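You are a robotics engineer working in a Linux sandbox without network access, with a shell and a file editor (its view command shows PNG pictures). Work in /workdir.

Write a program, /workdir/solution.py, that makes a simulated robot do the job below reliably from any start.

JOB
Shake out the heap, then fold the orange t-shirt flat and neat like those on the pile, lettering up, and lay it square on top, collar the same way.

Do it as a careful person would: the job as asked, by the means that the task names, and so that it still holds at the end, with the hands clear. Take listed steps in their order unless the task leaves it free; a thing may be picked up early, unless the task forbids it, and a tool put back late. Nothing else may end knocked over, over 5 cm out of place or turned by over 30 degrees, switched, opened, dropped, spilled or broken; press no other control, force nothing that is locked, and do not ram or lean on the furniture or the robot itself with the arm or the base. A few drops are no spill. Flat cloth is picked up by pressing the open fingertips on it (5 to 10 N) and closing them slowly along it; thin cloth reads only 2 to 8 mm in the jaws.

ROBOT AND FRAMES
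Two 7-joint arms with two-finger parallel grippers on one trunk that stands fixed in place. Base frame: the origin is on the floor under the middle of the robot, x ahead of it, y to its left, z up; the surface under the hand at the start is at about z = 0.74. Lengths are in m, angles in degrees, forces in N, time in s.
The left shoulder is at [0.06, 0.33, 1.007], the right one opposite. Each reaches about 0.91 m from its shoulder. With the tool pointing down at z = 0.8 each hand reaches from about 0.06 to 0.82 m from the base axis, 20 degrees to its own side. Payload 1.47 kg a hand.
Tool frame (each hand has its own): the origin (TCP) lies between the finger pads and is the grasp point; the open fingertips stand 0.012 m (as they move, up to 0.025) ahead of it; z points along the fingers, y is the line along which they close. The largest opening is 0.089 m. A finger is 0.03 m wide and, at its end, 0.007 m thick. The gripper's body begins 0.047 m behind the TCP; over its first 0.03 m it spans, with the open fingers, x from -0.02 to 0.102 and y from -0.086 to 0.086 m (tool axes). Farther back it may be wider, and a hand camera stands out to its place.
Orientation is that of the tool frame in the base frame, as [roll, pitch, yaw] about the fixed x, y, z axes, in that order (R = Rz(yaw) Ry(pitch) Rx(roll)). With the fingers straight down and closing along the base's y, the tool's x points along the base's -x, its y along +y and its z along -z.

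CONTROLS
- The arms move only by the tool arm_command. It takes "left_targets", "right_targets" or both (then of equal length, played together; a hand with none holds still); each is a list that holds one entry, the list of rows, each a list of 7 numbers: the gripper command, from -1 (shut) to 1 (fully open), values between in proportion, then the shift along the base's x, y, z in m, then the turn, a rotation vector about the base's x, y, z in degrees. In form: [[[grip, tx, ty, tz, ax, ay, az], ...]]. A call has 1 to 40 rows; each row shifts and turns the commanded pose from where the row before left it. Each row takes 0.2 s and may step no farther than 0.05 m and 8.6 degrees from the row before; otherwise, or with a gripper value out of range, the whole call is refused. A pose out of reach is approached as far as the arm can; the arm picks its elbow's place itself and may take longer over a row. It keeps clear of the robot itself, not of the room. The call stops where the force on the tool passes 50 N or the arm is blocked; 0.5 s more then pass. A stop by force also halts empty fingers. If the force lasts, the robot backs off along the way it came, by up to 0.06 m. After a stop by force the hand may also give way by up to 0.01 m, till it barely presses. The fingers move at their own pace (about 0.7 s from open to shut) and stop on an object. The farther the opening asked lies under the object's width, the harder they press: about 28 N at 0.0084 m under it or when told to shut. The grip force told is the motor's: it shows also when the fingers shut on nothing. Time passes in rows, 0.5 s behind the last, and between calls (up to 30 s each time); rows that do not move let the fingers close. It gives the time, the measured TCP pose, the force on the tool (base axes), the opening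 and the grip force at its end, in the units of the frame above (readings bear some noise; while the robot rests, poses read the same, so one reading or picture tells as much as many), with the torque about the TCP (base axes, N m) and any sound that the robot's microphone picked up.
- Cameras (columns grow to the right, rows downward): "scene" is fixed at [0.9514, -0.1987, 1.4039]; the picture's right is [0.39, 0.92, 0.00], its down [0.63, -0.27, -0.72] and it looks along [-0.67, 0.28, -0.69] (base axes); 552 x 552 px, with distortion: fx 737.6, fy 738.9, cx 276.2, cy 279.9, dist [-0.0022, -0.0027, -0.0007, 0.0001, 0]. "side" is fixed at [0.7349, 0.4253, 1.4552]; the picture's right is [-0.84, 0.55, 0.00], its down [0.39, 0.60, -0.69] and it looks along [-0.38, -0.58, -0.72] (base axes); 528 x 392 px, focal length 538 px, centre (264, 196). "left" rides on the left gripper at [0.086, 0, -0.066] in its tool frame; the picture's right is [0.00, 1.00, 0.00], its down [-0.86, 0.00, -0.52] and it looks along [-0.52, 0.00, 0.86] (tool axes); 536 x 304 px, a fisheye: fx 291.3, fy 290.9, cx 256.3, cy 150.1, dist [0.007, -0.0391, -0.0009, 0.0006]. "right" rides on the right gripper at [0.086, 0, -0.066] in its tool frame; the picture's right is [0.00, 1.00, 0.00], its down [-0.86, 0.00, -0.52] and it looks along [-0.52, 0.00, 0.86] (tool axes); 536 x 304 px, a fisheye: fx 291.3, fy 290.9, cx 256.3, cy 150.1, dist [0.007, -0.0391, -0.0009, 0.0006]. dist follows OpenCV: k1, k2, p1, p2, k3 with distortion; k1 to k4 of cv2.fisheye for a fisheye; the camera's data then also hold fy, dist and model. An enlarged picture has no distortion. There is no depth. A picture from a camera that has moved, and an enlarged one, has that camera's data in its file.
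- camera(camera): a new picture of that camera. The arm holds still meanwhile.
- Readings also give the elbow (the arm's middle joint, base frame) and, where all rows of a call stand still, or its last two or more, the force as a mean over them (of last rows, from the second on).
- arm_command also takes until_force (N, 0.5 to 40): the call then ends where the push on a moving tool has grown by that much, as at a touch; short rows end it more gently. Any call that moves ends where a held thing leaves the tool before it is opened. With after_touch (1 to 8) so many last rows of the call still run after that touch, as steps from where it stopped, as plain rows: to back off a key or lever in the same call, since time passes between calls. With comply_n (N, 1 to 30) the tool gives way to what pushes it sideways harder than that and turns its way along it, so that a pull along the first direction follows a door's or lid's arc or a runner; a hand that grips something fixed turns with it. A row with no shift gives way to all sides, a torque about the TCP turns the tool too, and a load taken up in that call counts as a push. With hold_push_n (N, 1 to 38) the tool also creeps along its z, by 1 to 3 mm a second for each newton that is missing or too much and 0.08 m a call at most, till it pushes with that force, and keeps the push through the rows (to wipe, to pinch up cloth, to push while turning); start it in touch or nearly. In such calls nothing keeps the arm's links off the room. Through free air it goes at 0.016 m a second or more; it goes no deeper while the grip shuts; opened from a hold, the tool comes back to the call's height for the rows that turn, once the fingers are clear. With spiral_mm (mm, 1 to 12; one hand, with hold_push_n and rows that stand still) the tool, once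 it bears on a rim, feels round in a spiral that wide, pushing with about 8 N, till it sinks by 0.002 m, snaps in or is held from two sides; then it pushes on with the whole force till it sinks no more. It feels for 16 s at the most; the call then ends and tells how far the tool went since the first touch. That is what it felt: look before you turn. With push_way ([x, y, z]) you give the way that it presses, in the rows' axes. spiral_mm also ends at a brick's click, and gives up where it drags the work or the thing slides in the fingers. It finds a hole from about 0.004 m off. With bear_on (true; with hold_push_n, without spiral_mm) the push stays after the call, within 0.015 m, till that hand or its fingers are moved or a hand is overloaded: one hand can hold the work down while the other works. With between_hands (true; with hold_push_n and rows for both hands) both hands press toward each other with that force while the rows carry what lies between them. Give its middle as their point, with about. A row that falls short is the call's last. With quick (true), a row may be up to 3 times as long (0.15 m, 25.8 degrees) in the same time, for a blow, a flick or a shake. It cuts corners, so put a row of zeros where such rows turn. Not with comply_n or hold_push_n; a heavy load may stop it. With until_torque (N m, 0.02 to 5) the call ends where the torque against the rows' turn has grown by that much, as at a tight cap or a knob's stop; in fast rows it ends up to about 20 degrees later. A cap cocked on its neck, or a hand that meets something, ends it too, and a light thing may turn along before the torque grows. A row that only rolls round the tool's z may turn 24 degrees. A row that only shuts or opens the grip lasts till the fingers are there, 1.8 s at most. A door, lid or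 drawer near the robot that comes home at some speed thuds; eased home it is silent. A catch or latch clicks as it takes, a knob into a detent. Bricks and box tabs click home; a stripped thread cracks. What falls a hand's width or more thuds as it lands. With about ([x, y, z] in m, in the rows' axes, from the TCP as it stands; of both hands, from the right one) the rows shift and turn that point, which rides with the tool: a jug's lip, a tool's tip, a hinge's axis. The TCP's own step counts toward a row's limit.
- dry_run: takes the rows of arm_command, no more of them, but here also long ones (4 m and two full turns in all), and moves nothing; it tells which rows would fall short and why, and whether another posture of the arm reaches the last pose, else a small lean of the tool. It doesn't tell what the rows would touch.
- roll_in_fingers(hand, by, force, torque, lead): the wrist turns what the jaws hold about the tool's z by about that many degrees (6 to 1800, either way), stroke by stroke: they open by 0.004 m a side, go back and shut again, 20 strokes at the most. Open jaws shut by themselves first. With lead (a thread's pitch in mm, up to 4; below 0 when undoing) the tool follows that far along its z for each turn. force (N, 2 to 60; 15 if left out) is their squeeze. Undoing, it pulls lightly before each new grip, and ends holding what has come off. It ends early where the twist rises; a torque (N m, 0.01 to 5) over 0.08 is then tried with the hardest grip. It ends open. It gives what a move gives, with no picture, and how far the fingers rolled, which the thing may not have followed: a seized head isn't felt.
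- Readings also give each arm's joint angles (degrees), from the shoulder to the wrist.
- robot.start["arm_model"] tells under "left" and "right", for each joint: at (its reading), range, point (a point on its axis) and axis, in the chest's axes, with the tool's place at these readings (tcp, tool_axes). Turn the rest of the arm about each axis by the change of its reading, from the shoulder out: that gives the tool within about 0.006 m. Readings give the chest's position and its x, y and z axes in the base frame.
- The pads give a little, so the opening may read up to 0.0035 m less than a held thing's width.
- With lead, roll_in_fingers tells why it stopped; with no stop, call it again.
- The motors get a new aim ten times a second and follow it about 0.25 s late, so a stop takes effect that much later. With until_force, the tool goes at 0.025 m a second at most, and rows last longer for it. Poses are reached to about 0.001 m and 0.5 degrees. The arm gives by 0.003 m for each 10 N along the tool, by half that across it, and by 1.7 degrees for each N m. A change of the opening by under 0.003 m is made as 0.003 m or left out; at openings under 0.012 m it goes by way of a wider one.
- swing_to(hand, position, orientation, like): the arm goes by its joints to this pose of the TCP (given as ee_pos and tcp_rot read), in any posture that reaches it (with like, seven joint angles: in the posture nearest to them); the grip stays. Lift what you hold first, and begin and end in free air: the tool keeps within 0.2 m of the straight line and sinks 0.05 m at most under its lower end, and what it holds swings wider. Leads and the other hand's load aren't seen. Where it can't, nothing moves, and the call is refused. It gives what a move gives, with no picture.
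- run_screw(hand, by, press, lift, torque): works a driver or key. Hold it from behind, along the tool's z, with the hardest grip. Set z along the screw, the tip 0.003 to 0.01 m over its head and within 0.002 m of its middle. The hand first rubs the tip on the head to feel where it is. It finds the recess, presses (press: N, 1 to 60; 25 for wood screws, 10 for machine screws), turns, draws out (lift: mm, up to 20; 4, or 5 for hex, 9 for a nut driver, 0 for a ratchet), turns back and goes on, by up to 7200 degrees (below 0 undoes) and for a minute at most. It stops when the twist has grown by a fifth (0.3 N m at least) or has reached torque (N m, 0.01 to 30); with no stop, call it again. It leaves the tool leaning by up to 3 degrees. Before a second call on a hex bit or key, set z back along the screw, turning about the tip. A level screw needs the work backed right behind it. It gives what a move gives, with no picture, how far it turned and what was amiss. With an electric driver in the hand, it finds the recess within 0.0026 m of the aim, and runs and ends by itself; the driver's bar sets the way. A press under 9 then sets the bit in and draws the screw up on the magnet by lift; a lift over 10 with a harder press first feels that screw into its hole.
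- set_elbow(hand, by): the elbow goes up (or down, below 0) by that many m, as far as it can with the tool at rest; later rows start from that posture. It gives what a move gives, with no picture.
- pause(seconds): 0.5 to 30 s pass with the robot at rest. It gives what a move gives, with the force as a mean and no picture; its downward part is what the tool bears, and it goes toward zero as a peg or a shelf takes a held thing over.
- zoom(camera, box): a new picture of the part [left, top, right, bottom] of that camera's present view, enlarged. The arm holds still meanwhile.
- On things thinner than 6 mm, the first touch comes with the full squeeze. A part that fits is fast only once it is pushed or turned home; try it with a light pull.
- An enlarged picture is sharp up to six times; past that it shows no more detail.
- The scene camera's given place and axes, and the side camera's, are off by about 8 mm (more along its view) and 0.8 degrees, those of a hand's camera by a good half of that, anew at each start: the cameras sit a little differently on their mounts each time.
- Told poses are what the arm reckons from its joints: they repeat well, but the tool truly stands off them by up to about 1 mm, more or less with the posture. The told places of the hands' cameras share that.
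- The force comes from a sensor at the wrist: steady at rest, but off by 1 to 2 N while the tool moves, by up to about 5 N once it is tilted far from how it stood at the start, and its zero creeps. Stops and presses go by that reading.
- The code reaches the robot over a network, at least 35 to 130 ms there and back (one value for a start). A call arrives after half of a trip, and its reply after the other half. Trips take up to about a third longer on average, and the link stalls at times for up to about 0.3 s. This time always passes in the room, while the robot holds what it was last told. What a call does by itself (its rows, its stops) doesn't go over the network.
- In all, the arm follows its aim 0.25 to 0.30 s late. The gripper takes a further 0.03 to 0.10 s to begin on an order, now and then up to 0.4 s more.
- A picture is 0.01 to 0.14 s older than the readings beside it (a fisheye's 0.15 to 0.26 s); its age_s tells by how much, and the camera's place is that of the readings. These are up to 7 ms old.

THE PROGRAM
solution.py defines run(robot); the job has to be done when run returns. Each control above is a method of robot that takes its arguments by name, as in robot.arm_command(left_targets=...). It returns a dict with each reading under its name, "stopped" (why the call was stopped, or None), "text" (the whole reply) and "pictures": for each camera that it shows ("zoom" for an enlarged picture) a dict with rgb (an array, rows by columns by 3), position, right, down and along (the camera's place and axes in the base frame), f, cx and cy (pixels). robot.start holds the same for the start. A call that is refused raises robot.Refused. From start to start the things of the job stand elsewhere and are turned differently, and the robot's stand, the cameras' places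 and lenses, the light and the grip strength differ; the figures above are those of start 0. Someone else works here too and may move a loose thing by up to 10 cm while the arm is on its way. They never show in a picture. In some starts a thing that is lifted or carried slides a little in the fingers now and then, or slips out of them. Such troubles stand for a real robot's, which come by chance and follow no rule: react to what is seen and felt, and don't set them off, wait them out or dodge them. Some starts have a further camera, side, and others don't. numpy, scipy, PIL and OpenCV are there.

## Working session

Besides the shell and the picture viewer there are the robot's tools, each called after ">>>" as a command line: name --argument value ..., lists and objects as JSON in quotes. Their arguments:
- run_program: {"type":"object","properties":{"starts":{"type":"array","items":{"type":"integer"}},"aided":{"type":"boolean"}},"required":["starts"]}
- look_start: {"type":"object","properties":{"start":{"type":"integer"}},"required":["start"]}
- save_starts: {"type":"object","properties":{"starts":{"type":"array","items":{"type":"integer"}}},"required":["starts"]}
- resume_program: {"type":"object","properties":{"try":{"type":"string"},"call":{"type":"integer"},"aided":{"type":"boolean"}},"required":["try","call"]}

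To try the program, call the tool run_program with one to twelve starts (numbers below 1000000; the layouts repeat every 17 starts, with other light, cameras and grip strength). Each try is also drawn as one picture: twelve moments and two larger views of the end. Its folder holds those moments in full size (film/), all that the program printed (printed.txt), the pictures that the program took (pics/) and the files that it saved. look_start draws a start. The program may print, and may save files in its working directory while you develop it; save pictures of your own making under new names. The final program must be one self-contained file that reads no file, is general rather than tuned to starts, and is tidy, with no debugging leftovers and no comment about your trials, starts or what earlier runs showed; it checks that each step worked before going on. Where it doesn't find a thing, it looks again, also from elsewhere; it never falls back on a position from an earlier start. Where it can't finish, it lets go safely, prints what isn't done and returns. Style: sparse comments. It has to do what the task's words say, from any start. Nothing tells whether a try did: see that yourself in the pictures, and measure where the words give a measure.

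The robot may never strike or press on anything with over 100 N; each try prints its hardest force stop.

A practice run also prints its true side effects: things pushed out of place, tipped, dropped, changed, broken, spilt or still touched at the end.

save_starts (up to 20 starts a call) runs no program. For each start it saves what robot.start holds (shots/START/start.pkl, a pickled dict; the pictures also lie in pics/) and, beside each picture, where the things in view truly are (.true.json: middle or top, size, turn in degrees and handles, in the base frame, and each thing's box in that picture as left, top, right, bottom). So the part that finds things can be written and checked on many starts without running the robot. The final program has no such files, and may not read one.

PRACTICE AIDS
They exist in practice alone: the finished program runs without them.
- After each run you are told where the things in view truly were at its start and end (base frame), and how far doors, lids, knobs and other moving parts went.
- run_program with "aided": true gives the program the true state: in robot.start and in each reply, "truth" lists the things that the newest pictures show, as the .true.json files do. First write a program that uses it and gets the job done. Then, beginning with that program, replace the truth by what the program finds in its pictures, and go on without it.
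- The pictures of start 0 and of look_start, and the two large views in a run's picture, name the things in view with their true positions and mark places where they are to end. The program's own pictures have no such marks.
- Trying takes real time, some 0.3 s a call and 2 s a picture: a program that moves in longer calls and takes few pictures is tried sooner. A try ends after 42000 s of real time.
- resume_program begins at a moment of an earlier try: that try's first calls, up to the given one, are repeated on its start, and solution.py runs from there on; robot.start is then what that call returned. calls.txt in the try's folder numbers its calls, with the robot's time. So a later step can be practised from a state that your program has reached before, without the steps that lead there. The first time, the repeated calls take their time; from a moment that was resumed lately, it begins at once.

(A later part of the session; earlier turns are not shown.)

```bash
cd /workdir && cat src/c_job.py
```

```text
TIPS = 0.026
PINCH = 0.046
GRIP, GATHER, PRESS, CLOSING = 0.06, 0.088, 7, 4
PATIENCE = 620
NUDGE = (0, 0, 0)
SPLAY, YAW_OFFSET = 30, 1
LOOK = pose([0.44, 0.0, 1.35], 0, (29, 0), OPEN)
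PARK = pose([0.64, -0.30, 1.12], 0, width=OPEN)
MARK = pose([0.52, -0.15, 0.87], -90, (0, 40), OPEN)
HANG = {"left": np.array([0.66, 0.0]), "right": np.array([0.64, 0.06])}
TRAIL = {"left": np.array([0.40, 0.22]), "right": np.array([0.50, -0.24])}
WATCH = {"left": pose([0.55, 0.24, 1.17], 118, 18 * heading(-62), OPEN), "right": pose([0.56, -0.16, 1.17], -122, 18 * heading(58), OPEN)}


def possible(check, *arguments):
    try:
        return check(*arguments)
    except Trouble:
        return None


def shaken(top, size=0.08):
    low = {h: s - [0, 0, size, 0, 0, 0, 0] for h, s in top.items()}
    return [top, low, low, top, top, low, low, top, top]


class Hold:
    """Both hands on the cloth, placed by the middle between their fingertips and the bearing square to their line."""

    def __init__(self, spots, yaws):
        line = spots["left"] - spots["right"]
        self.middle, self.span, self.ahead = spots["right"] + line / 2, norm(line), bearing(line) - 90
        self.yaws, self.splay = {h: yaws[h] - self.ahead for h in HANDS}, dict.fromkeys(HANDS, 0)

    def leg(self, middle, height, ahead=0.0, lean=0.0, **more):
        for h in HANDS:
            outward = heading(ahead + 90 * SIDE[h])
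            s = pose([*middle + outward * self.span / 2, TABLE + height], ahead + self.yaws[h], lean * heading(ahead) - self.splay[h] * outward)
            s[:3] -= TIPS * rotation(s)[:, 2]
            more[h] = s
        return more

    def carry(self, first, middle, height, ahead=0.0):
        """Lift to a first height, then go to a place, turning on the way."""
        shares = np.linspace(0, 1, int(abs(ahead - self.ahead) / 30) + 2)
        return [self.leg(self.middle + k * (middle - self.middle), first + k * (height - first), self.ahead + k * (ahead - self.ahead), step=0.09) for k in shares]

    def lay(self, end, way, depth, drag, ahead=0.0, base=0.0, tuck=0.0):
        """Let cloth that hangs by depth touch down and trail behind the hands as they travel to the end."""
        back, travel = -way * heading(ahead), depth + drag
        tuck = min(tuck, max(0, 230 * (end[0] - 0.41)))
        return [self.leg(end + back * far, base + height, ahead, -way * tuck * share, **more) for far, height, share, more in (
            (travel, depth + 0.025, 0.5, {"step": 0.09}), (travel, depth + 0.025, 0.5, {"rows": 3}), (travel - 0.025, depth - 0.005, 0.5, {}),
            (0.06, 0.037, 1, {"step": 0.065}), (0, 0.014, 1, {"step": 0.035}))]


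class Job:
    def __init__(self, robot):
        self.robot, self.arms = robot, Arms(robot)
        self.offset, self.folds, self.tries, self.setbacks = np.zeros(2), 0, 0, 0
        self.done = self.on_pile = False
        self.pile = self.table = None

    def picture(self):
        pic = self.robot.zoom(camera="left", box=[106, 0, 406, 300])["pictures"]["zoom"]
        return {**pic, "position": np.asarray(pic["position"]) - [*self.offset, 0]}

    def begin(self):
        """Bring the right elbow away from the rack, check the camera, and find the table's edges and the pile."""
        arms = self.arms
        arms.move({"right": pose([0.58, -0.12, arms.pos("right")[2]], 160), "left": pose([0.45, 0.22, 1.15], -130)}, guard=False)
        s = pose([0.58, -0.18, 1.1], 0)
        arms.swing("right", s, arms.chain["right"].solve(np.array([85.0, 50, -85, 85, 55, 85, 0]), s))
        arms.resync()
        for aside in ([0, 0], [0.14, -0.02], [-0.1, -0.02]):
            arms.move({"left": LOOK, "right": MARK + [*aside, 0, 0, 0, 0, 0]})
            offset = camera_offset(self.picture(), arms.pos("right"), arms.rot("right"))
            if offset is not None:
                self.offset = offset
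                break
        arms.move({"right": PARK})
        self.table = Table(self.picture())
        self.find_pile()

    def look_at(self, y):
        self.arms.move({"left": LOOK + [0, y, 0, 0, 0, 0, 0], "right": PARK})
        for h in HANDS:
            self.arms.settle(h)
        return self.picture()

    def find_pile(self, shirt=np.zeros(SHAPE, bool)):
        for y in ([self.pile.frame.origin[1]] if self.pile else []) + [0.36, 0.55, 0.15]:
            pile = possible(Pile, self.look_at(y), self.table, shirt)
            if pile and not pile.whole:
                pile = possible(Pile, self.look_at(pile.frame.origin[1]), self.table, shirt)
            if pile:
                break
        require(pile, "the pile wasn't found")
        self.pile = pile
        self.centre = self.table.right + min((pile.corners[:, 1].min() - self.table.right) / 2, 0.275)
        self.free = (self.table.inset > 0.02) & (ndimage.distance_transform_edt(~painted(pile.corners)) * CELL > 0.025)

    def survey(self):
        return View(self.look_at(0), self.table, self.pile)

    def tip(self, view, way):
        """The outermost place in a direction where the cloth can be pinched, and its outward bearing."""
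        points = GRID[view.cloth & self.free]
        require(len(points) > 50, "no cloth in view")
        return view.inside(points[np.argmax(points @ way)], 0.02)

    def stance(self, h, spot, yaw, lift, opening, tilt=0.0):
        """The pose with both fingertips at a height over a spot; it tilts about their line as far as the reach needs."""
        out = spot - self.arms.chain[h].shoulder[:2]
        way = heading(yaw) * np.sign(heading(yaw) @ out or 1)
        tilt = np.radians(min(np.arange(tilt, 46), key=lambda t: max(norm(out - 0.27 * np.sin(np.radians(t)) * way), 0.69)))
        ahead = 0.0265 - 1.6 * opening ** 2
        place = spot - way * (ahead * np.sin(tilt) - 0.012 * np.cos(tilt) * min(1, tilt / 0.2))
        return pose([*place, TABLE + ahead * np.cos(tilt) + 0.012 * np.sin(tilt) + lift], yaw, np.degrees(tilt) * way, opening)

    def within_reach(self, h, spot, yaw):
        """A yaw near the wanted one from which the hand can tilt toward a far spot."""
        out = spot - self.arms.chain[h].shoulder[:2]
        off = wrap(yaw - bearing(out), 180)
        return yaw - off + np.clip(off, -40, 40) if norm(out) > 0.69 else yaw

    def pinch(self, spots, yaws, then=(), tilts=None, aside=None, opening=PINCH, height=0.005, press=7, closing=4):
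        """Press the open fingertips on the cloth and close them along it."""
        arms = self.arms
        above, down = ({h: self.stance(h, spots[h], yaws[h], height + lift, opening, tilts[h] if tilts else 0.0) for h in spots} for lift in (0.085, 0))
        legs = [{**above, **(aside or {})}, {**down, "step": 0.045}]
        arms.mind_elbows([*legs, *then], shortcut=True)
        arms.move(*legs, guard=False)
        arms.move({**{h: arms.here(h) for h in spots}, "rows": 2}, {**{h: arms.here(h, NUDGE, SHUT) for h in spots}, "rows": closing, "ramp": True}, hold_push_n=press)
        if any(arms.width(h) > 0.018 for h in spots):
            arms.move({h: arms.here(h, width=SHUT) for h in spots}, hold_push_n=press)
        arms.holding |= {h for h in spots if arms.width(h) > 0.0015}
        require(arms.holding >= set(spots), "a pinch missed the cloth")

    def hold_for(self, points):
        """Which hand takes which of two points, closing across their line with its camera outward."""
        spots = dict(zip(HANDS, sorted(points, key=lambda p: -bearing(p))))
        ahead = bearing(spots["left"] - spots["right"]) - 90
        ahead = wrap(ahead)
        yaws = {h: self.within_reach(h, spots[h], np.clip(ahead + 90 * SIDE[h], -125, 125)) for h in HANDS}
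        hold = Hold(spots, yaws)
        hold.yaws, hold.ahead = {h: yaws[h] - ahead for h in HANDS}, ahead
        return spots, yaws, hold

    def let_go(self, onward=np.zeros(2), hands=HANDS):
        """Open and leave onward, so that the pinched ridge falls flat in that direction."""
        arms = self.arms
        arms.holding -= set(hands)
        arms.move(*[{**{h: arms.here(h, [*far * onward, up], width) for h in hands}, "rows": 2}
                    for far, up, width in ((0, 0, 0.028), (0.035, 0.022, 0.032), (0.04, 0.11, 0.05))], guard=False)

    def hang_length(self, h):
        """How far the shirt hangs below a hand, as the other hand's camera sees it."""
        pic, top = self.robot.camera(camera=OTHER[h])["pictures"][OTHER[h]], self.arms.pos(h)
        across = heading(bearing(top[:2] - pic["position"][:2]) + 90)
        depth, aside = np.meshgrid(np.arange(0, 0.64, CELL), np.arange(-0.16, 0.16, CELL), indexing="ij")
        cloth = orangeness(lookup(pic, pic["rgb"], top + np.dstack([aside[..., None] * across, -depth]))) > 0.65
        return float(np.clip(depth[largest(ndimage.binary_opening(cloth, iterations=2))].max(initial=0), 0.3, 0.6))

    def take_lowest(self, h):
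        """Shake the shirt by one hand, trail its lowest point on the table, and pinch that with the other."""
        arms, other = self.arms, OTHER[h]

        def held(place, height, **more):
            return {h: pose([*place, TABLE + height], 90 * SIDE[h]), **more}

        hang = held(HANG[h], 0.64)
        arms.move({h: arms.here(h, [0, 0, 0.12])}, {**hang, other: WATCH[other], "step": 0.1}, *shaken(hang), {**hang, "rows": 2})
        length, way = self.hang_length(h), unit(HANG[h] - TRAIL[h])
        height = np.clip(length - 0.29, 0.09, 0.29)
        arms.move(held(HANG[h], length, step=0.1), held(HANG[h] - 0.13 * way, length - 0.08, step=0.08), held(TRAIL[h], height, step=0.08))
        pic = self.robot.camera(camera=other)["pictures"][other]
        spot, outward = self.tip(View(pic, self.table, self.pile, (GRID - TRAIL[h]) @ way > 0.08), way)
        away = TRAIL[h] - way * np.clip(0.24 - norm(spot - TRAIL[h]), 0, 0.05)
        require(norm(spot - away) > 0.19, "the shirt's lowest point lies under the hand")
        yaw = bearing(way) + np.clip(wrap(outward - bearing(way)), -40, 40)
        self.pinch({other: spot}, {other: self.within_reach(other, spot, yaw)}, aside=held(away, height - norm(away - TRAIL[h])), height=0.007)
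        return length

    def pick_up(self, view):
        """Pinch the shirt by its outermost tip, or by its middle if it lies on the pile."""
        points, height = GRID[view.cloth & self.free], 0.012
        if len(points) > 600:
            middle = view.points.mean(0)
            way = bearing(points[np.argmax(norm(points - middle))] - middle)
            spot, yaw = self.tip(view, heading(way + 100 * self.setbacks))
        else:
            require(self.on_pile, "the shirt isn't in view")
            spot, yaw, height = self.pile.frame.world([0.06, 0.06]), 90, PILE_TOP - TABLE + 0.018
        h = "right" if spot[1] < 0.12 else "left"
        aside = {OTHER[h]: WATCH["left"] if h == "right" else PARK}
        self.pinch({h: spot}, {h: self.within_reach(h, spot, wrap(yaw, 180))}, aside=aside, opening=0.056, height=height)

    def untangle(self):
        """Pass the shirt from hand to hand by its lowest point until the two hold it stretched from corner to corner."""
        arms, place = self.arms, np.array([0.6, 0.0])
        h = min(arms.holding)
        for turn in range(6):
            length = self.take_lowest(h)
            if length > (0.54 if turn < 3 else 0.5):
                hold = Hold({g: arms.pos(g)[:2] for g in HANDS}, {g: arms.at[g][5] for g in HANDS})
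                hold.yaws, hold.span = {g: 90 * SIDE[g] for g in HANDS}, length - 0.11
                arms.move({g: arms.here(g, [0, 0, 0.08]) for g in HANDS}, hold.leg(place, 0.45, step=0.09))
                hold.span = 0.62
                arms.move(hold.leg(place, 0.45), until_force=3.0)
                hold.span = norm(arms.pos("left") - arms.pos("right")) - 0.012
                if hold.span > min(0.535, 0.565 - 0.015 * turn):
                    return hold
                hold.span -= 0.1
                arms.move(hold.leg(place, 0.45))
            arms.holding.discard(h)
            arms.move({h: arms.here(h, width=OPEN), "rows": 2}, {h: arms.here(h, [0, 0.03 * SIDE[h], 0.06])}, guard=False)
            h = OTHER[h]
        raise Trouble("the shirt stays tangled")

    def lay_doubled(self, hold):
        """Lay the stretched shirt down, doubled as it hangs, and spread it by the hem and shoulder of one side."""
        end = np.array([0.74, max(self.centre, self.table.right + hold.span / 2)])
        legs = shaken(hold.leg(np.array([0.55, end[1]]), 0.45)) + hold.lay(end, 1, 0.33, 0.08)[:-1]
        hold.span -= 0.06
        self.arms.move(*legs, hold.leg(end, 0.05, step=0.04))
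        self.let_go()
        view = self.survey()
        doubled = Doubled(view, end)
        require(doubled.miss < 0.018, "the shirt's corners can't be made out")

        def find(uv):
            place = doubled.world(uv)
            if min(norm(uv - p) for p in doubled.held) < 0.06:
                near = GRID[view.cloth & self.free & (abs(GRID[..., 0] - end[0]) < 0.045)]
                return view.inside(near[np.argmax(near[:, 1] * np.sign(place[1] - end[1]))], 0.02)[0] if len(near) else None
            if doubled.exposed(uv):
                return view.inside(view.rim_near(place), 0.022)[0]

        for side in (-1, 1):
            corners = HEM * [side, 1], SHOULDER * [side, 1]
            points, flap = [find(uv) for uv in corners], doubled.flap(corners[side < 0])
            if all(p is not None and sample(self.free, p) for p in points):
                printed = (norm(GRID[view.ink] - doubled.world(LETTERING)) < 0.08).sum() > 60
                return self.spread(points, doubled.world(np.array([0, 0.3]), flap), printed == (doubled.flap(LETTERING) == flap))
        raise Trouble("the shirt's corners are covered")

    def spread(self, points, body, face_up):
        """Hang the shirt by the hem and shoulder of one side, shake it, and lay it flat across the table with its print up."""
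        spots, yaws, hold = self.hold_for(points)
        beyond = (body - hold.middle) @ heading(hold.ahead) > 0
        way = -1 if beyond == face_up else 1
        y = self.centre + (-0.01 if spots["left"] is points[1] else 0.01)
        lift = hold.leg(hold.middle, 0.08, hold.ahead)
        hold.span, place = 0.385, np.array([0.55, y])
        rise = [lift, *hold.carry(0.2, place, 0.48)[1:]]
        end = np.array([0.71 if way > 0 else 0.38, y])
        self.pinch(spots, yaws, rise + hold.lay(end, way, 0.41, 0.08, tuck=14))
        self.arms.move(*rise)
        hold.span = 0.46
        self.arms.move(hold.leg(place, 0.48), until_force=2.5)
        hold.span = norm(self.arms.pos("left") - self.arms.pos("right")) - 0.015
        self.arms.move(*shaken(hold.leg(place, 0.5)), *hold.lay(end, way, 0.41, 0.08, tuck=14))
        self.let_go(way * heading(0))

    def clear_side(self, view):
        """For a shirt that lies roughly open, what it takes to spread it again by its clearer side."""
        frame, overlap = view.place(OUTLINE)
        options = []
        for side in (1, -1):
            corners = frame.world([HEM * [side, 1], SHOULDER * [side, 1]])
            near = view.points[norm(view.points - corners[0]) < 0.08]
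            if len(near):
                found = [near[np.argmax(near @ unit(corners[0] - frame.world([side * 0.1, 0.075])))], view.rim_near(corners[1])]
                points = [view.inside(found[0], 0.028)[0], view.inside(found[1], 0.02)[0]]
                if sample(self.free, points).all():
                    options.append((norm(found - corners).sum() + 0.06 * (1 - view.sleeve(frame, side)), points))
        miss, points = min(options, key=lambda option: option[0], default=(1, None))
        require(overlap > 0.7 and miss < 0.11, "neither side is clear")
        return points, frame.world([0, 0.24]), view.lettering(frame) is not None

    def fold_grips(self, flat, side, second):
        """The places to pinch at the hem and shoulder for a side's fold, and how far their middle is from the shirt's."""
        ends = flat.ends(flat.second_fold(side) - side * 0.008 if second else flat.fold(side) + side * 0.003)
        up, insets = unit(ends[1] - ends[0]), np.arange(0.024, 0.06, 0.004)[:, None]
        lines = [line[sample(self.free, line)] for line in (ends[0] + insets * up, ends[1] - insets * up)]
        require(all(map(len, lines)), "the shirt lies over an edge")
        points = [line[0] for line in lines]
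        return points, (points[0] + points[1] - ends[0] - ends[1]) / 2 - 0.01 * up

    def fold_side(self, points, aside, way, second):
        """Lift the shirt along a fold line and lay it down again so that the side and sleeve end up beneath.

        For the first fold the whole shirt hangs, which also opens its other side; for the second it stays on the table.
        """
        spots, yaws, hold = self.hold_for(points)
        ahead = hold.ahead * second
        legs = [hold.leg(hold.middle - way * 0.015 * heading(hold.ahead), 0.04, hold.ahead)]
        if second:
            legs += hold.lay(hold.middle, way, 0.16, 0.015, ahead, tuck=22)
        else:
            legs += hold.lay(np.array([0.545 + 0.105 * way, self.centre + aside[1]]), way, 0.365, 0.06, tuck=22)
        self.pinch(spots, yaws, legs)
        self.arms.move(*legs)
        self.let_go(way * heading(ahead))
        self.folds = 1 + second

    def stack(self, frame, view):
        """Lift the strip by its middle, so that it hangs folded in half, and lay it on the pile.

        The hands pinch well inside its edges and through all layers, which keeps the sides from swinging open.
        """
        self.find_pile(ndimage.binary_dilation(view.cloth, iterations=3))
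        spots, ahead, pile = {h: frame.world([-SIDE[h] * GRIP, 0]) for h in HANDS}, wrap(frame.angle), self.pile.frame
        near = min(HANDS, key=lambda h: spots[h][0])
        yaws = dict.fromkeys(HANDS, ahead - 90 * np.sign(ahead))
        yaws["right"] += np.clip(10 - pile.angle, 0, 36) * (ahead > 0) * YAW_OFFSET
        hold = Hold(spots, yaws)
        hold.ahead, hold.yaws, hold.splay[near] = ahead, {h: yaws[h] - ahead for h in HANDS}, SPLAY
        spots[near] = spots[near] - 0.01 * heading(yaws[near])
        ridge = GATHER / 2 - 0.007
        spare = 0.885 - norm(pile.world([GRIP, 0.115]) - self.arms.chain["right"].shoulder[:2])
        legs = hold.lay(pile.world([0, ridge - FOLDED[1] / 2 - 0.003]), -1, 0.24 - ridge, np.clip(spare, 0, 0.035), pile.angle, PILE_TOP - TABLE + 0.004)
        legs = hold.carry(0.26, pile.world([0.03, 0.06]), 0.29, pile.angle) + legs
        self.pinch(spots, yaws, legs, hold.splay, opening=GATHER, height=0.007, press=PRESS, closing=CLOSING)
        self.arms.move(*legs)
        self.on_pile = True
        self.let_go(-1.4 * pile.axes[1])
        jut, off, angle = self.pile.faults(self.look_at(pile.origin[1]), self.table)
        require(jut < 0.02 and off < 0.02 and angle < 7, "the shirt doesn't lie neat and square on the pile")
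        require(self.survey().area < 0.004, "there is still cloth beside the pile")

    def fold_on(self, view, folds):
        """Make the next fold, if the shirt lies fit for one."""
        flat = possible(Flat, view) if view.area > 0.085 else None
        if not flat:
            return False
        frame = possible(flat.middle) if folds == 2 else None
        if frame:
            self.stack(frame, view)
            self.done = True
            return True
        for second in (True, False)[folds != 1:]:
            for side in sorted((1, -1), key=lambda side: not flat.open[side]):
                grips = possible(self.fold_grips, flat, side, second) if flat.open[side] or folds == 2 else None
                if grips:
                    self.fold_side(*grips, np.sign(side * flat.frame.axes[0, 0]), second)
                    return True
        return False

    def advance(self):
        """Take the next step that the shirt's state calls for."""
        folds, self.folds = self.folds, 0
        if not self.arms.holding:
            view = self.survey()
            self.tries += 1
            if self.tries < 9:
                if self.fold_on(view, folds):
                    return
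                clear = possible(self.clear_side, view) if view.area > 0.1 else None
                if clear:
                    return self.spread(*clear)
            self.pick_up(view)
        self.tries, self.on_pile = 0, False
        self.lay_doubled(self.untangle())

    def recover(self):
        """After trouble, keep at most one hand on the cloth, and only if the shirt is off the table already."""
        arms = self.arms
        arms.last = self.robot.pause(seconds=0.8)
        arms.resync()
        self.setbacks += 1
        keep = [h for h in HANDS if h in arms.holding and arms.width(h) > 0.0015 and arms.pos(h)[2] > TABLE + 0.12][:self.setbacks % 3 > 0]
        if arms.holding or any(arms.pos(h)[2] < TABLE + 0.12 for h in HANDS):
            self.let_go(hands=[h for h in HANDS if h not in keep])


def run(robot):
    job = Job(robot)
    job.begin()
    while not job.done and job.arms.last["clock"] < PATIENCE:
        try:
            job.advance()
        except Trouble as trouble:
            job.recover()
    print("The shirt lies folded on the pile." if job.done else "Not done")
```

```bash
cd /workdir && cat src/z_dev.py src/v_b2.py src/y_mock.py; cat /tmp/neck.py; ls dev; ls runs 2>/dev/null | head -30; ls
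```

```text
import os, pickle, time, traceback, functools
_N = int(os.getcwd().split("start")[-1]) if "_start" in os.getcwd() else int(os.environ.get("N", 0))
_LOG = open("log.txt", "w") if "_start" in os.getcwd() else __import__("sys").stdout
_CALLS, _DUMP = [], []
LIMIT = 235


class Enough(BaseException):
    pass


def say(*a):
    print(*a, file=_LOG, flush=True)


def short(v):
    if isinstance(v, np.ndarray):
        return np.round(v, 3).tolist() if v.size < 9 else "array"
    if isinstance(v, (float, np.floating)):
        return round(float(v), 3)
        return {k: short(x) for k, x in v.items()} if "rgb" not in v else "pic"
    if isinstance(v, (list, tuple)):
        return [short(x) for x in v] if len(v) < 5 else "list"
    if isinstance(v, Frame):
        return "Frame", short(v.origin), short(float(v.angle))
    if isinstance(v, Hold):
        return "Hold", short(v.span)
    if isinstance(v, View):
        return "View", short(v.area), int(v.ink.sum())
    if isinstance(v, np.poly1d):
        return short(v.coeffs)
    return v


class Spy:
    def __init__(self, robot):
        self.r, self.start, self.Refused, self.clock, self.job = robot, robot.start, robot.Refused, 0, None
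        self.first = robot.start.get("clock", 0)

    def __getattr__(self, name):
        def call(**k):
            if self.clock - self.first > LIMIT:
                raise Enough
            r = getattr(self.r, name)(**k)
            self.clock = r.get("clock", self.clock)
            _CALLS.append((name, k, {a: b for a, b in r.items() if a != "pictures"}))
            n = len(next((v[0] for a, v in k.items() if a.endswith("targets")), []))
            head = "[%d t=%.1f] %s" % (len(_CALLS), self.clock, name)
            if name in ("camera", "zoom"):
                t = [u for u in r.get("truth", []) if u["name"] == "orange t-shirt"]
                say(head, k.get("camera"), [(u.get("own_corners"), u.get("neck"), u.get("lies_open")) for u in t])
                _DUMP.append((len(_CALLS), name, k, r["pictures"], r.get("truth")))
            else:
                say(head, n, {a: b for a, b in k.items() if not a.endswith("targets") and a not in ("position", "orientation", "like", "quick")}, "STOP " + r["stopped"][:130] if r.get("stopped") else "")
                if "left_ee_pos" in r:
                    for h in HANDS:
                        say("    %s p=%s w=%.4f f=%s q=%s" % (h[0], short(np.array(r[h + "_ee_pos"])), r[h + "_width"], r[h + "_wrist_force"], [round(v) for v in r[h + "_joint angles"]]),
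                            ("room %.3f" % self.job.arms.chain[h].margins(np.array(r[h + "_joint angles"])).min()) + (" gap %.3f" % self.job.arms.gap({g: [np.array(r[g + "_joint angles"])] for g in HANDS}) if h == "right" else "") if self.job else "")
                for line in r["text"].splitlines():
                    if not line.startswith(("left_", "right_", "clock", "chest", "left joints", "right joints", "hardest", "stops so", "stopped")):
                        say("    !", line[:260])
            return r
        return call


def traced(cls, *names):
    for name in names:
        def wrap_(f, name=name):
            @functools.wraps(f)
            def g(self, *a, **k):
                if cls is Job:
                    say(">", name, *[short(x) for x in a[:2 if name == "pinch" else 3]])
                try:
                    out = f(self, *a, **k)
                except Trouble as t:
                    if not getattr(t, "told", 0):
                        say("TROUBLE in", name, ":", t)
                    t.told = 1
                    raise
                if name == "__init__":
                    say("  =", cls.__name__, {a: short(b) for a, b in vars(self).items() if not isinstance(b, np.ndarray) or b.size < 9})
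                elif out is not None:
                    say("  =", name, short(out))
                return out
            return g
        setattr(cls, name, wrap_(getattr(cls, name)))


traced(Job, *[n for n in "begin find_pile pinch take_lowest pick_up untangle lay_doubled spread clear_side fold_grips fold_side stack recover".split() if hasattr(Job, n)])
traced(View, "lettering")
traced(Flat, "__init__", "edge", "fold", "second_fold", "ends", "middle")
traced(Pile, "faults")
for _c in (Table, Pile, Doubled):
    traced(_c, "__init__")
_offset, _run, _init = camera_offset, run, Job.__init__


def camera_offset(*a):
    out = _offset(*a)
    say("  = offset", None if out is None else np.round(out, 4))
    return out


def _job_init(self, robot):
    _init(self, robot)
    robot.job = self


Job.__init__ = _job_init


def variant():
    pass


def run(robot):
    variant()
    spy = Spy(robot)
    try:
        _run(spy)
    except Enough:
        say("TIME UP")
    except Exception:
        say(traceback.format_exc())
        print("CRASH")
    if "_start" in os.getcwd():
        pickle.dump((_CALLS, _DUMP, {k: v for k, v in robot.start.items() if k != "pictures"}), open("dump.pkl", "wb"))


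def variant():
    global GRIP, GATHER, PRESS, CLOSING, NUDGE, LIMIT
    LIMIT = 255
    GRIP, GATHER, PRESS, CLOSING = [(0.06, 0.088, 7, 4), (0.06, 0.088, 10, 10), (0.052, 0.065, 10, 8)][_N % 3]
    NUDGE = (0.002, 0, 0) if _N % 2 else (0, 0, 0)
    say("variant", GRIP, GATHER, PRESS, CLOSING, NUDGE)


_move = Arms.move


def snap(robot):
    for c in ("scene", "side"):
        if c in robot.start["pictures"]:
            robot.camera(camera=c)


def _split_move(self, *legs, **options):
    cut = next((k + 1 for k, leg in enumerate(legs) if leg.get("rows") == 3), None)
    if cut and cut < len(legs) and len(self.holding) == 2:
        if options.get("guard", True):
            self.mind_elbows(legs, False)
        _move(self, *legs[:cut - 1], guard=False)
        snap(self.robot)
        _move(self, *legs[cut:], guard=False)
        snap(self.robot)
    else:
        _move(self, *legs, **options)


Arms.move = _split_move
_stack = Job.stack


def _stack_then_test(self, frame, view):
    failed = None
    try:
        _stack(self, frame, view)
    except Trouble as t:
        if not self.on_pile:
            raise
        failed = t
    snap(self.robot)
    say("STACKED", failed)
    if failed is None and _N % 4:
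        raise Enough
    recipes = [(0.046, 7, 4), (0.088, 7, 4), (0.088, 10, 10), (0.088, 4, 4), (0.065, 10, 8), (0.088, 18, 6)]
    a, pile = self.arms, self.pile.frame
    for k, uv in enumerate([(-0.06, -0.06), (0.06, -0.06)]):
        opening, press, closing = recipes[(_N + 3 * k) % 6]
        try:
            self.pinch({"left": pile.world(uv)}, {"left": pile.angle + 90}, opening=opening, press=press, closing=closing, height=PILE_TOP - TABLE + 0.02)
            before = a.width("left")
            a.move({"left": a.here("left", [0, 0, 0.04]), "rows": 3}, guard=False)
            say("TEST", opening, press, closing, before, a.width("left"))
            a.move({"left": a.here("left", [0, 0, -0.035])}, guard=False)
        except Trouble as t:
            say("TEST", opening, press, closing, t)
        self.let_go(hands=["left"])
    raise Trouble("redo")


Job.stack = _stack_then_test


def fake(polys, ink=None):
    v = View.__new__(View)
    v.seen = np.ones(SHAPE, bool)
    v.cloth = np.any([painted(p) for p in polys], 0)
    v.ink = painted(ink) & ((np.indices(SHAPE)[0] % 4) == 0) if ink is not None else ~v.seen
    v.points = GRID[v.cloth]
    v.area = len(v.points) * CELL ** 2
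    return v


def fake_flat(job, x, collar, lo=-1, hi=1, up=True):
    f = Frame([x, job.centre - 0.24 * collar], 90 * collar + 3)
    o = OUTLINE.copy()
    o[:, 0] = np.clip(o[:, 0] * collar, lo, hi) * collar
    return fake([f.world(o)], f.world(rectangle(0.143, 0.07) + LETTERING) if up else None)


def mock_run(robot):
    job = Job(robot)
    job.begin()
    Arms.width = lambda self, h: 0.004
    Pile.faults = lambda *a: (0, 0, 0)
    collar, up = (1, -1)[_N % 2], _N // 2 % 2 == 0
    look = job.look_at
    empty = fake([rectangle(0.01, 0.01) + 0.5])
    if os.environ.get("ONLY"):
        for collar in (collar, -collar):
            views = [fake_flat(job, 0.545, collar, -0.104, 0.104), empty]
            job.folds = 2
            job.survey = lambda: (look(0), views.pop(0))[1]
            job.advance()
        return
    view = job.survey()
    job.pick_up(view)
    Job.hang_length = lambda self, h, it=iter([0.36, 0.46, 0.58, 0.58] if up else [0.4, 0.58, 0.58]): next(it)
    tip = Job.tip
    Job.tip = lambda self, view, way: (np.array([0.62, 0.03]), bearing(way))
    move = Arms.move
    Arms.move = lambda self, *legs, **o: move(self, *[{h: leg[h] - [0, SIDE[h] * (0.025 if abs(leg["left"][1] - leg["right"][1]) > 0.5 else 0.02), 0, 0, 0, 0, 0] for h in HANDS} for leg in legs]) if "until_force" in o else move(self, *legs, **o)
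    hold = job.untangle()
    Job.tip = tip

    def diagonal():
        look(0)
        line = Frame((HEM * [-1, 1] + SLEEVE) / 2, bearing(SLEEVE - HEM * [-1, 1]) + 90)
        middle = np.array([0.74, max(job.centre, job.table.right + 0.27)])
        p, ink = line.local(densely(OUTLINE)), line.local(rectangle(0.15, 0.07) + LETTERING)
        to = lambda p, s: middle + np.c_[-np.maximum(s * p[:, 1], 0) + 0.01, collar * p[:, 0] * 0.95]
        return fake([to(p, 1), to(p, -1)], to(ink, 1) if up else None)
    job.survey = diagonal
    job.lay_doubled(hold)
    t = 1 if job.arms.pos("left")[0] < 0.55 else -1
    x = 0.38 + 0.14 if t > 0 else 0.71 - 0.14
    views = [fake_flat(job, x, collar), fake_flat(job, 0.545, collar, *((-1, 0.104) if t > 0 else (-0.104, 1))), fake_flat(job, 0.545, collar, -0.104, 0.104), empty]
    job.survey = lambda: (look(0), views.pop(0))[1]
    for _ in range(3):
        job.advance()
    say("done", job.done)


_run = mock_run
import sys; sys.path.insert(0,'/workdir/dev')
from flats import *
def collar(f):
    u=np.arange(-0.13,0.131,0.004)
    ends=np.array([f.view.end(f.frame.world([k,0.36]),f.frame.axes[1]) for k in u])
    v=f.frame.local(ends)[:,1]; ok=sample(f.view.seen,ends+0.003*f.frame.axes[1])&(v>0.41)
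    best=(9,None)
    for s in np.arange(-0.04,0.0401,0.001):
        use=ok&(abs(u-s)<0.092)
        if use.sum()<12: continue
        gap=(v-np.interp(abs(u-s),HALF[:3:-1,0],HALF[:3:-1,1]))[use]
        res=gap-np.polyval(np.polyfit(u[use],gap,1),u[use])
        best=min(best,(np.sqrt((res**2).mean()),s,use.sum(),gap.mean()))
    return best
if __name__=='__main__':
  for n in sys.argv[2:]:
    calls,pics,table,pile=scene(sys.argv[1],n); last=None
    for k,p,t in pics:
        if abs(p['position'][1])>0.1: continue
        v=View(p,table,pile)
        if v.area<0.085: continue
        f=tr(Flat,v)
        if isinstance(f,str): continue
        u=[u for u in t if u['name']=='orange t-shirt'][0]
        neck=f.frame.local(np.array(u['neck'][:2])); c=collar(f)
        P,W=pinches(calls,k); P=[f.frame.local(np.array(q[:2])) for q in P]; P=max(P,key=lambda q:q[1]) if P else [np.nan]*2
        E={s:tr(f.edge,s) for s in (1,-1)}
        print(f's{n} c{k} true neck',r(neck),'print',r(f.letters[:,0].mean()-neck[0]),'fit',(r(c[1]-neck[0]),'rms %.1f'%(c[0]*1e3),int(c[2]),r(c[3])) if c[1] is not None else None,'pinch',r(P[0]-neck[0]) if P[1]>0.3 else '', 'edges',[ 'open' if f.open[s] else '?' if isinstance(E[s],str) else r(E[s](0.43)-neck[0]) for s in (1,-1)])
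base.py
brief.sh
brief2.sh
build.sh
calls4.pkl
e1.py
e2.py
e3.py
e4.py
fake4.py
fitik.py
flats.py
hangs.py
kin.py
mock.py
mock2.py
mocks.sh
packets.py
pinches.py
replay4.py
sheet.py
sides.py
skew.py
sol004.py
stages.py
trails.py
turns.py
vis.py
002_start0
003_start0
003_start13
003_start6
004_start0
004_start1
004_start13
004_start16
004_start2
004_start3
004_start4
004_start5
004_start6
004_start7
004_start8
004_start9
005_start9
006_start0
007_start0
007_start1
007_start10
007_start11
007_start12
007_start14
007_start15
007_start2
007_start4
007_start5
007_start6
007_start8
dev
pics
runs
shots
solution.py
src
start0
v
```

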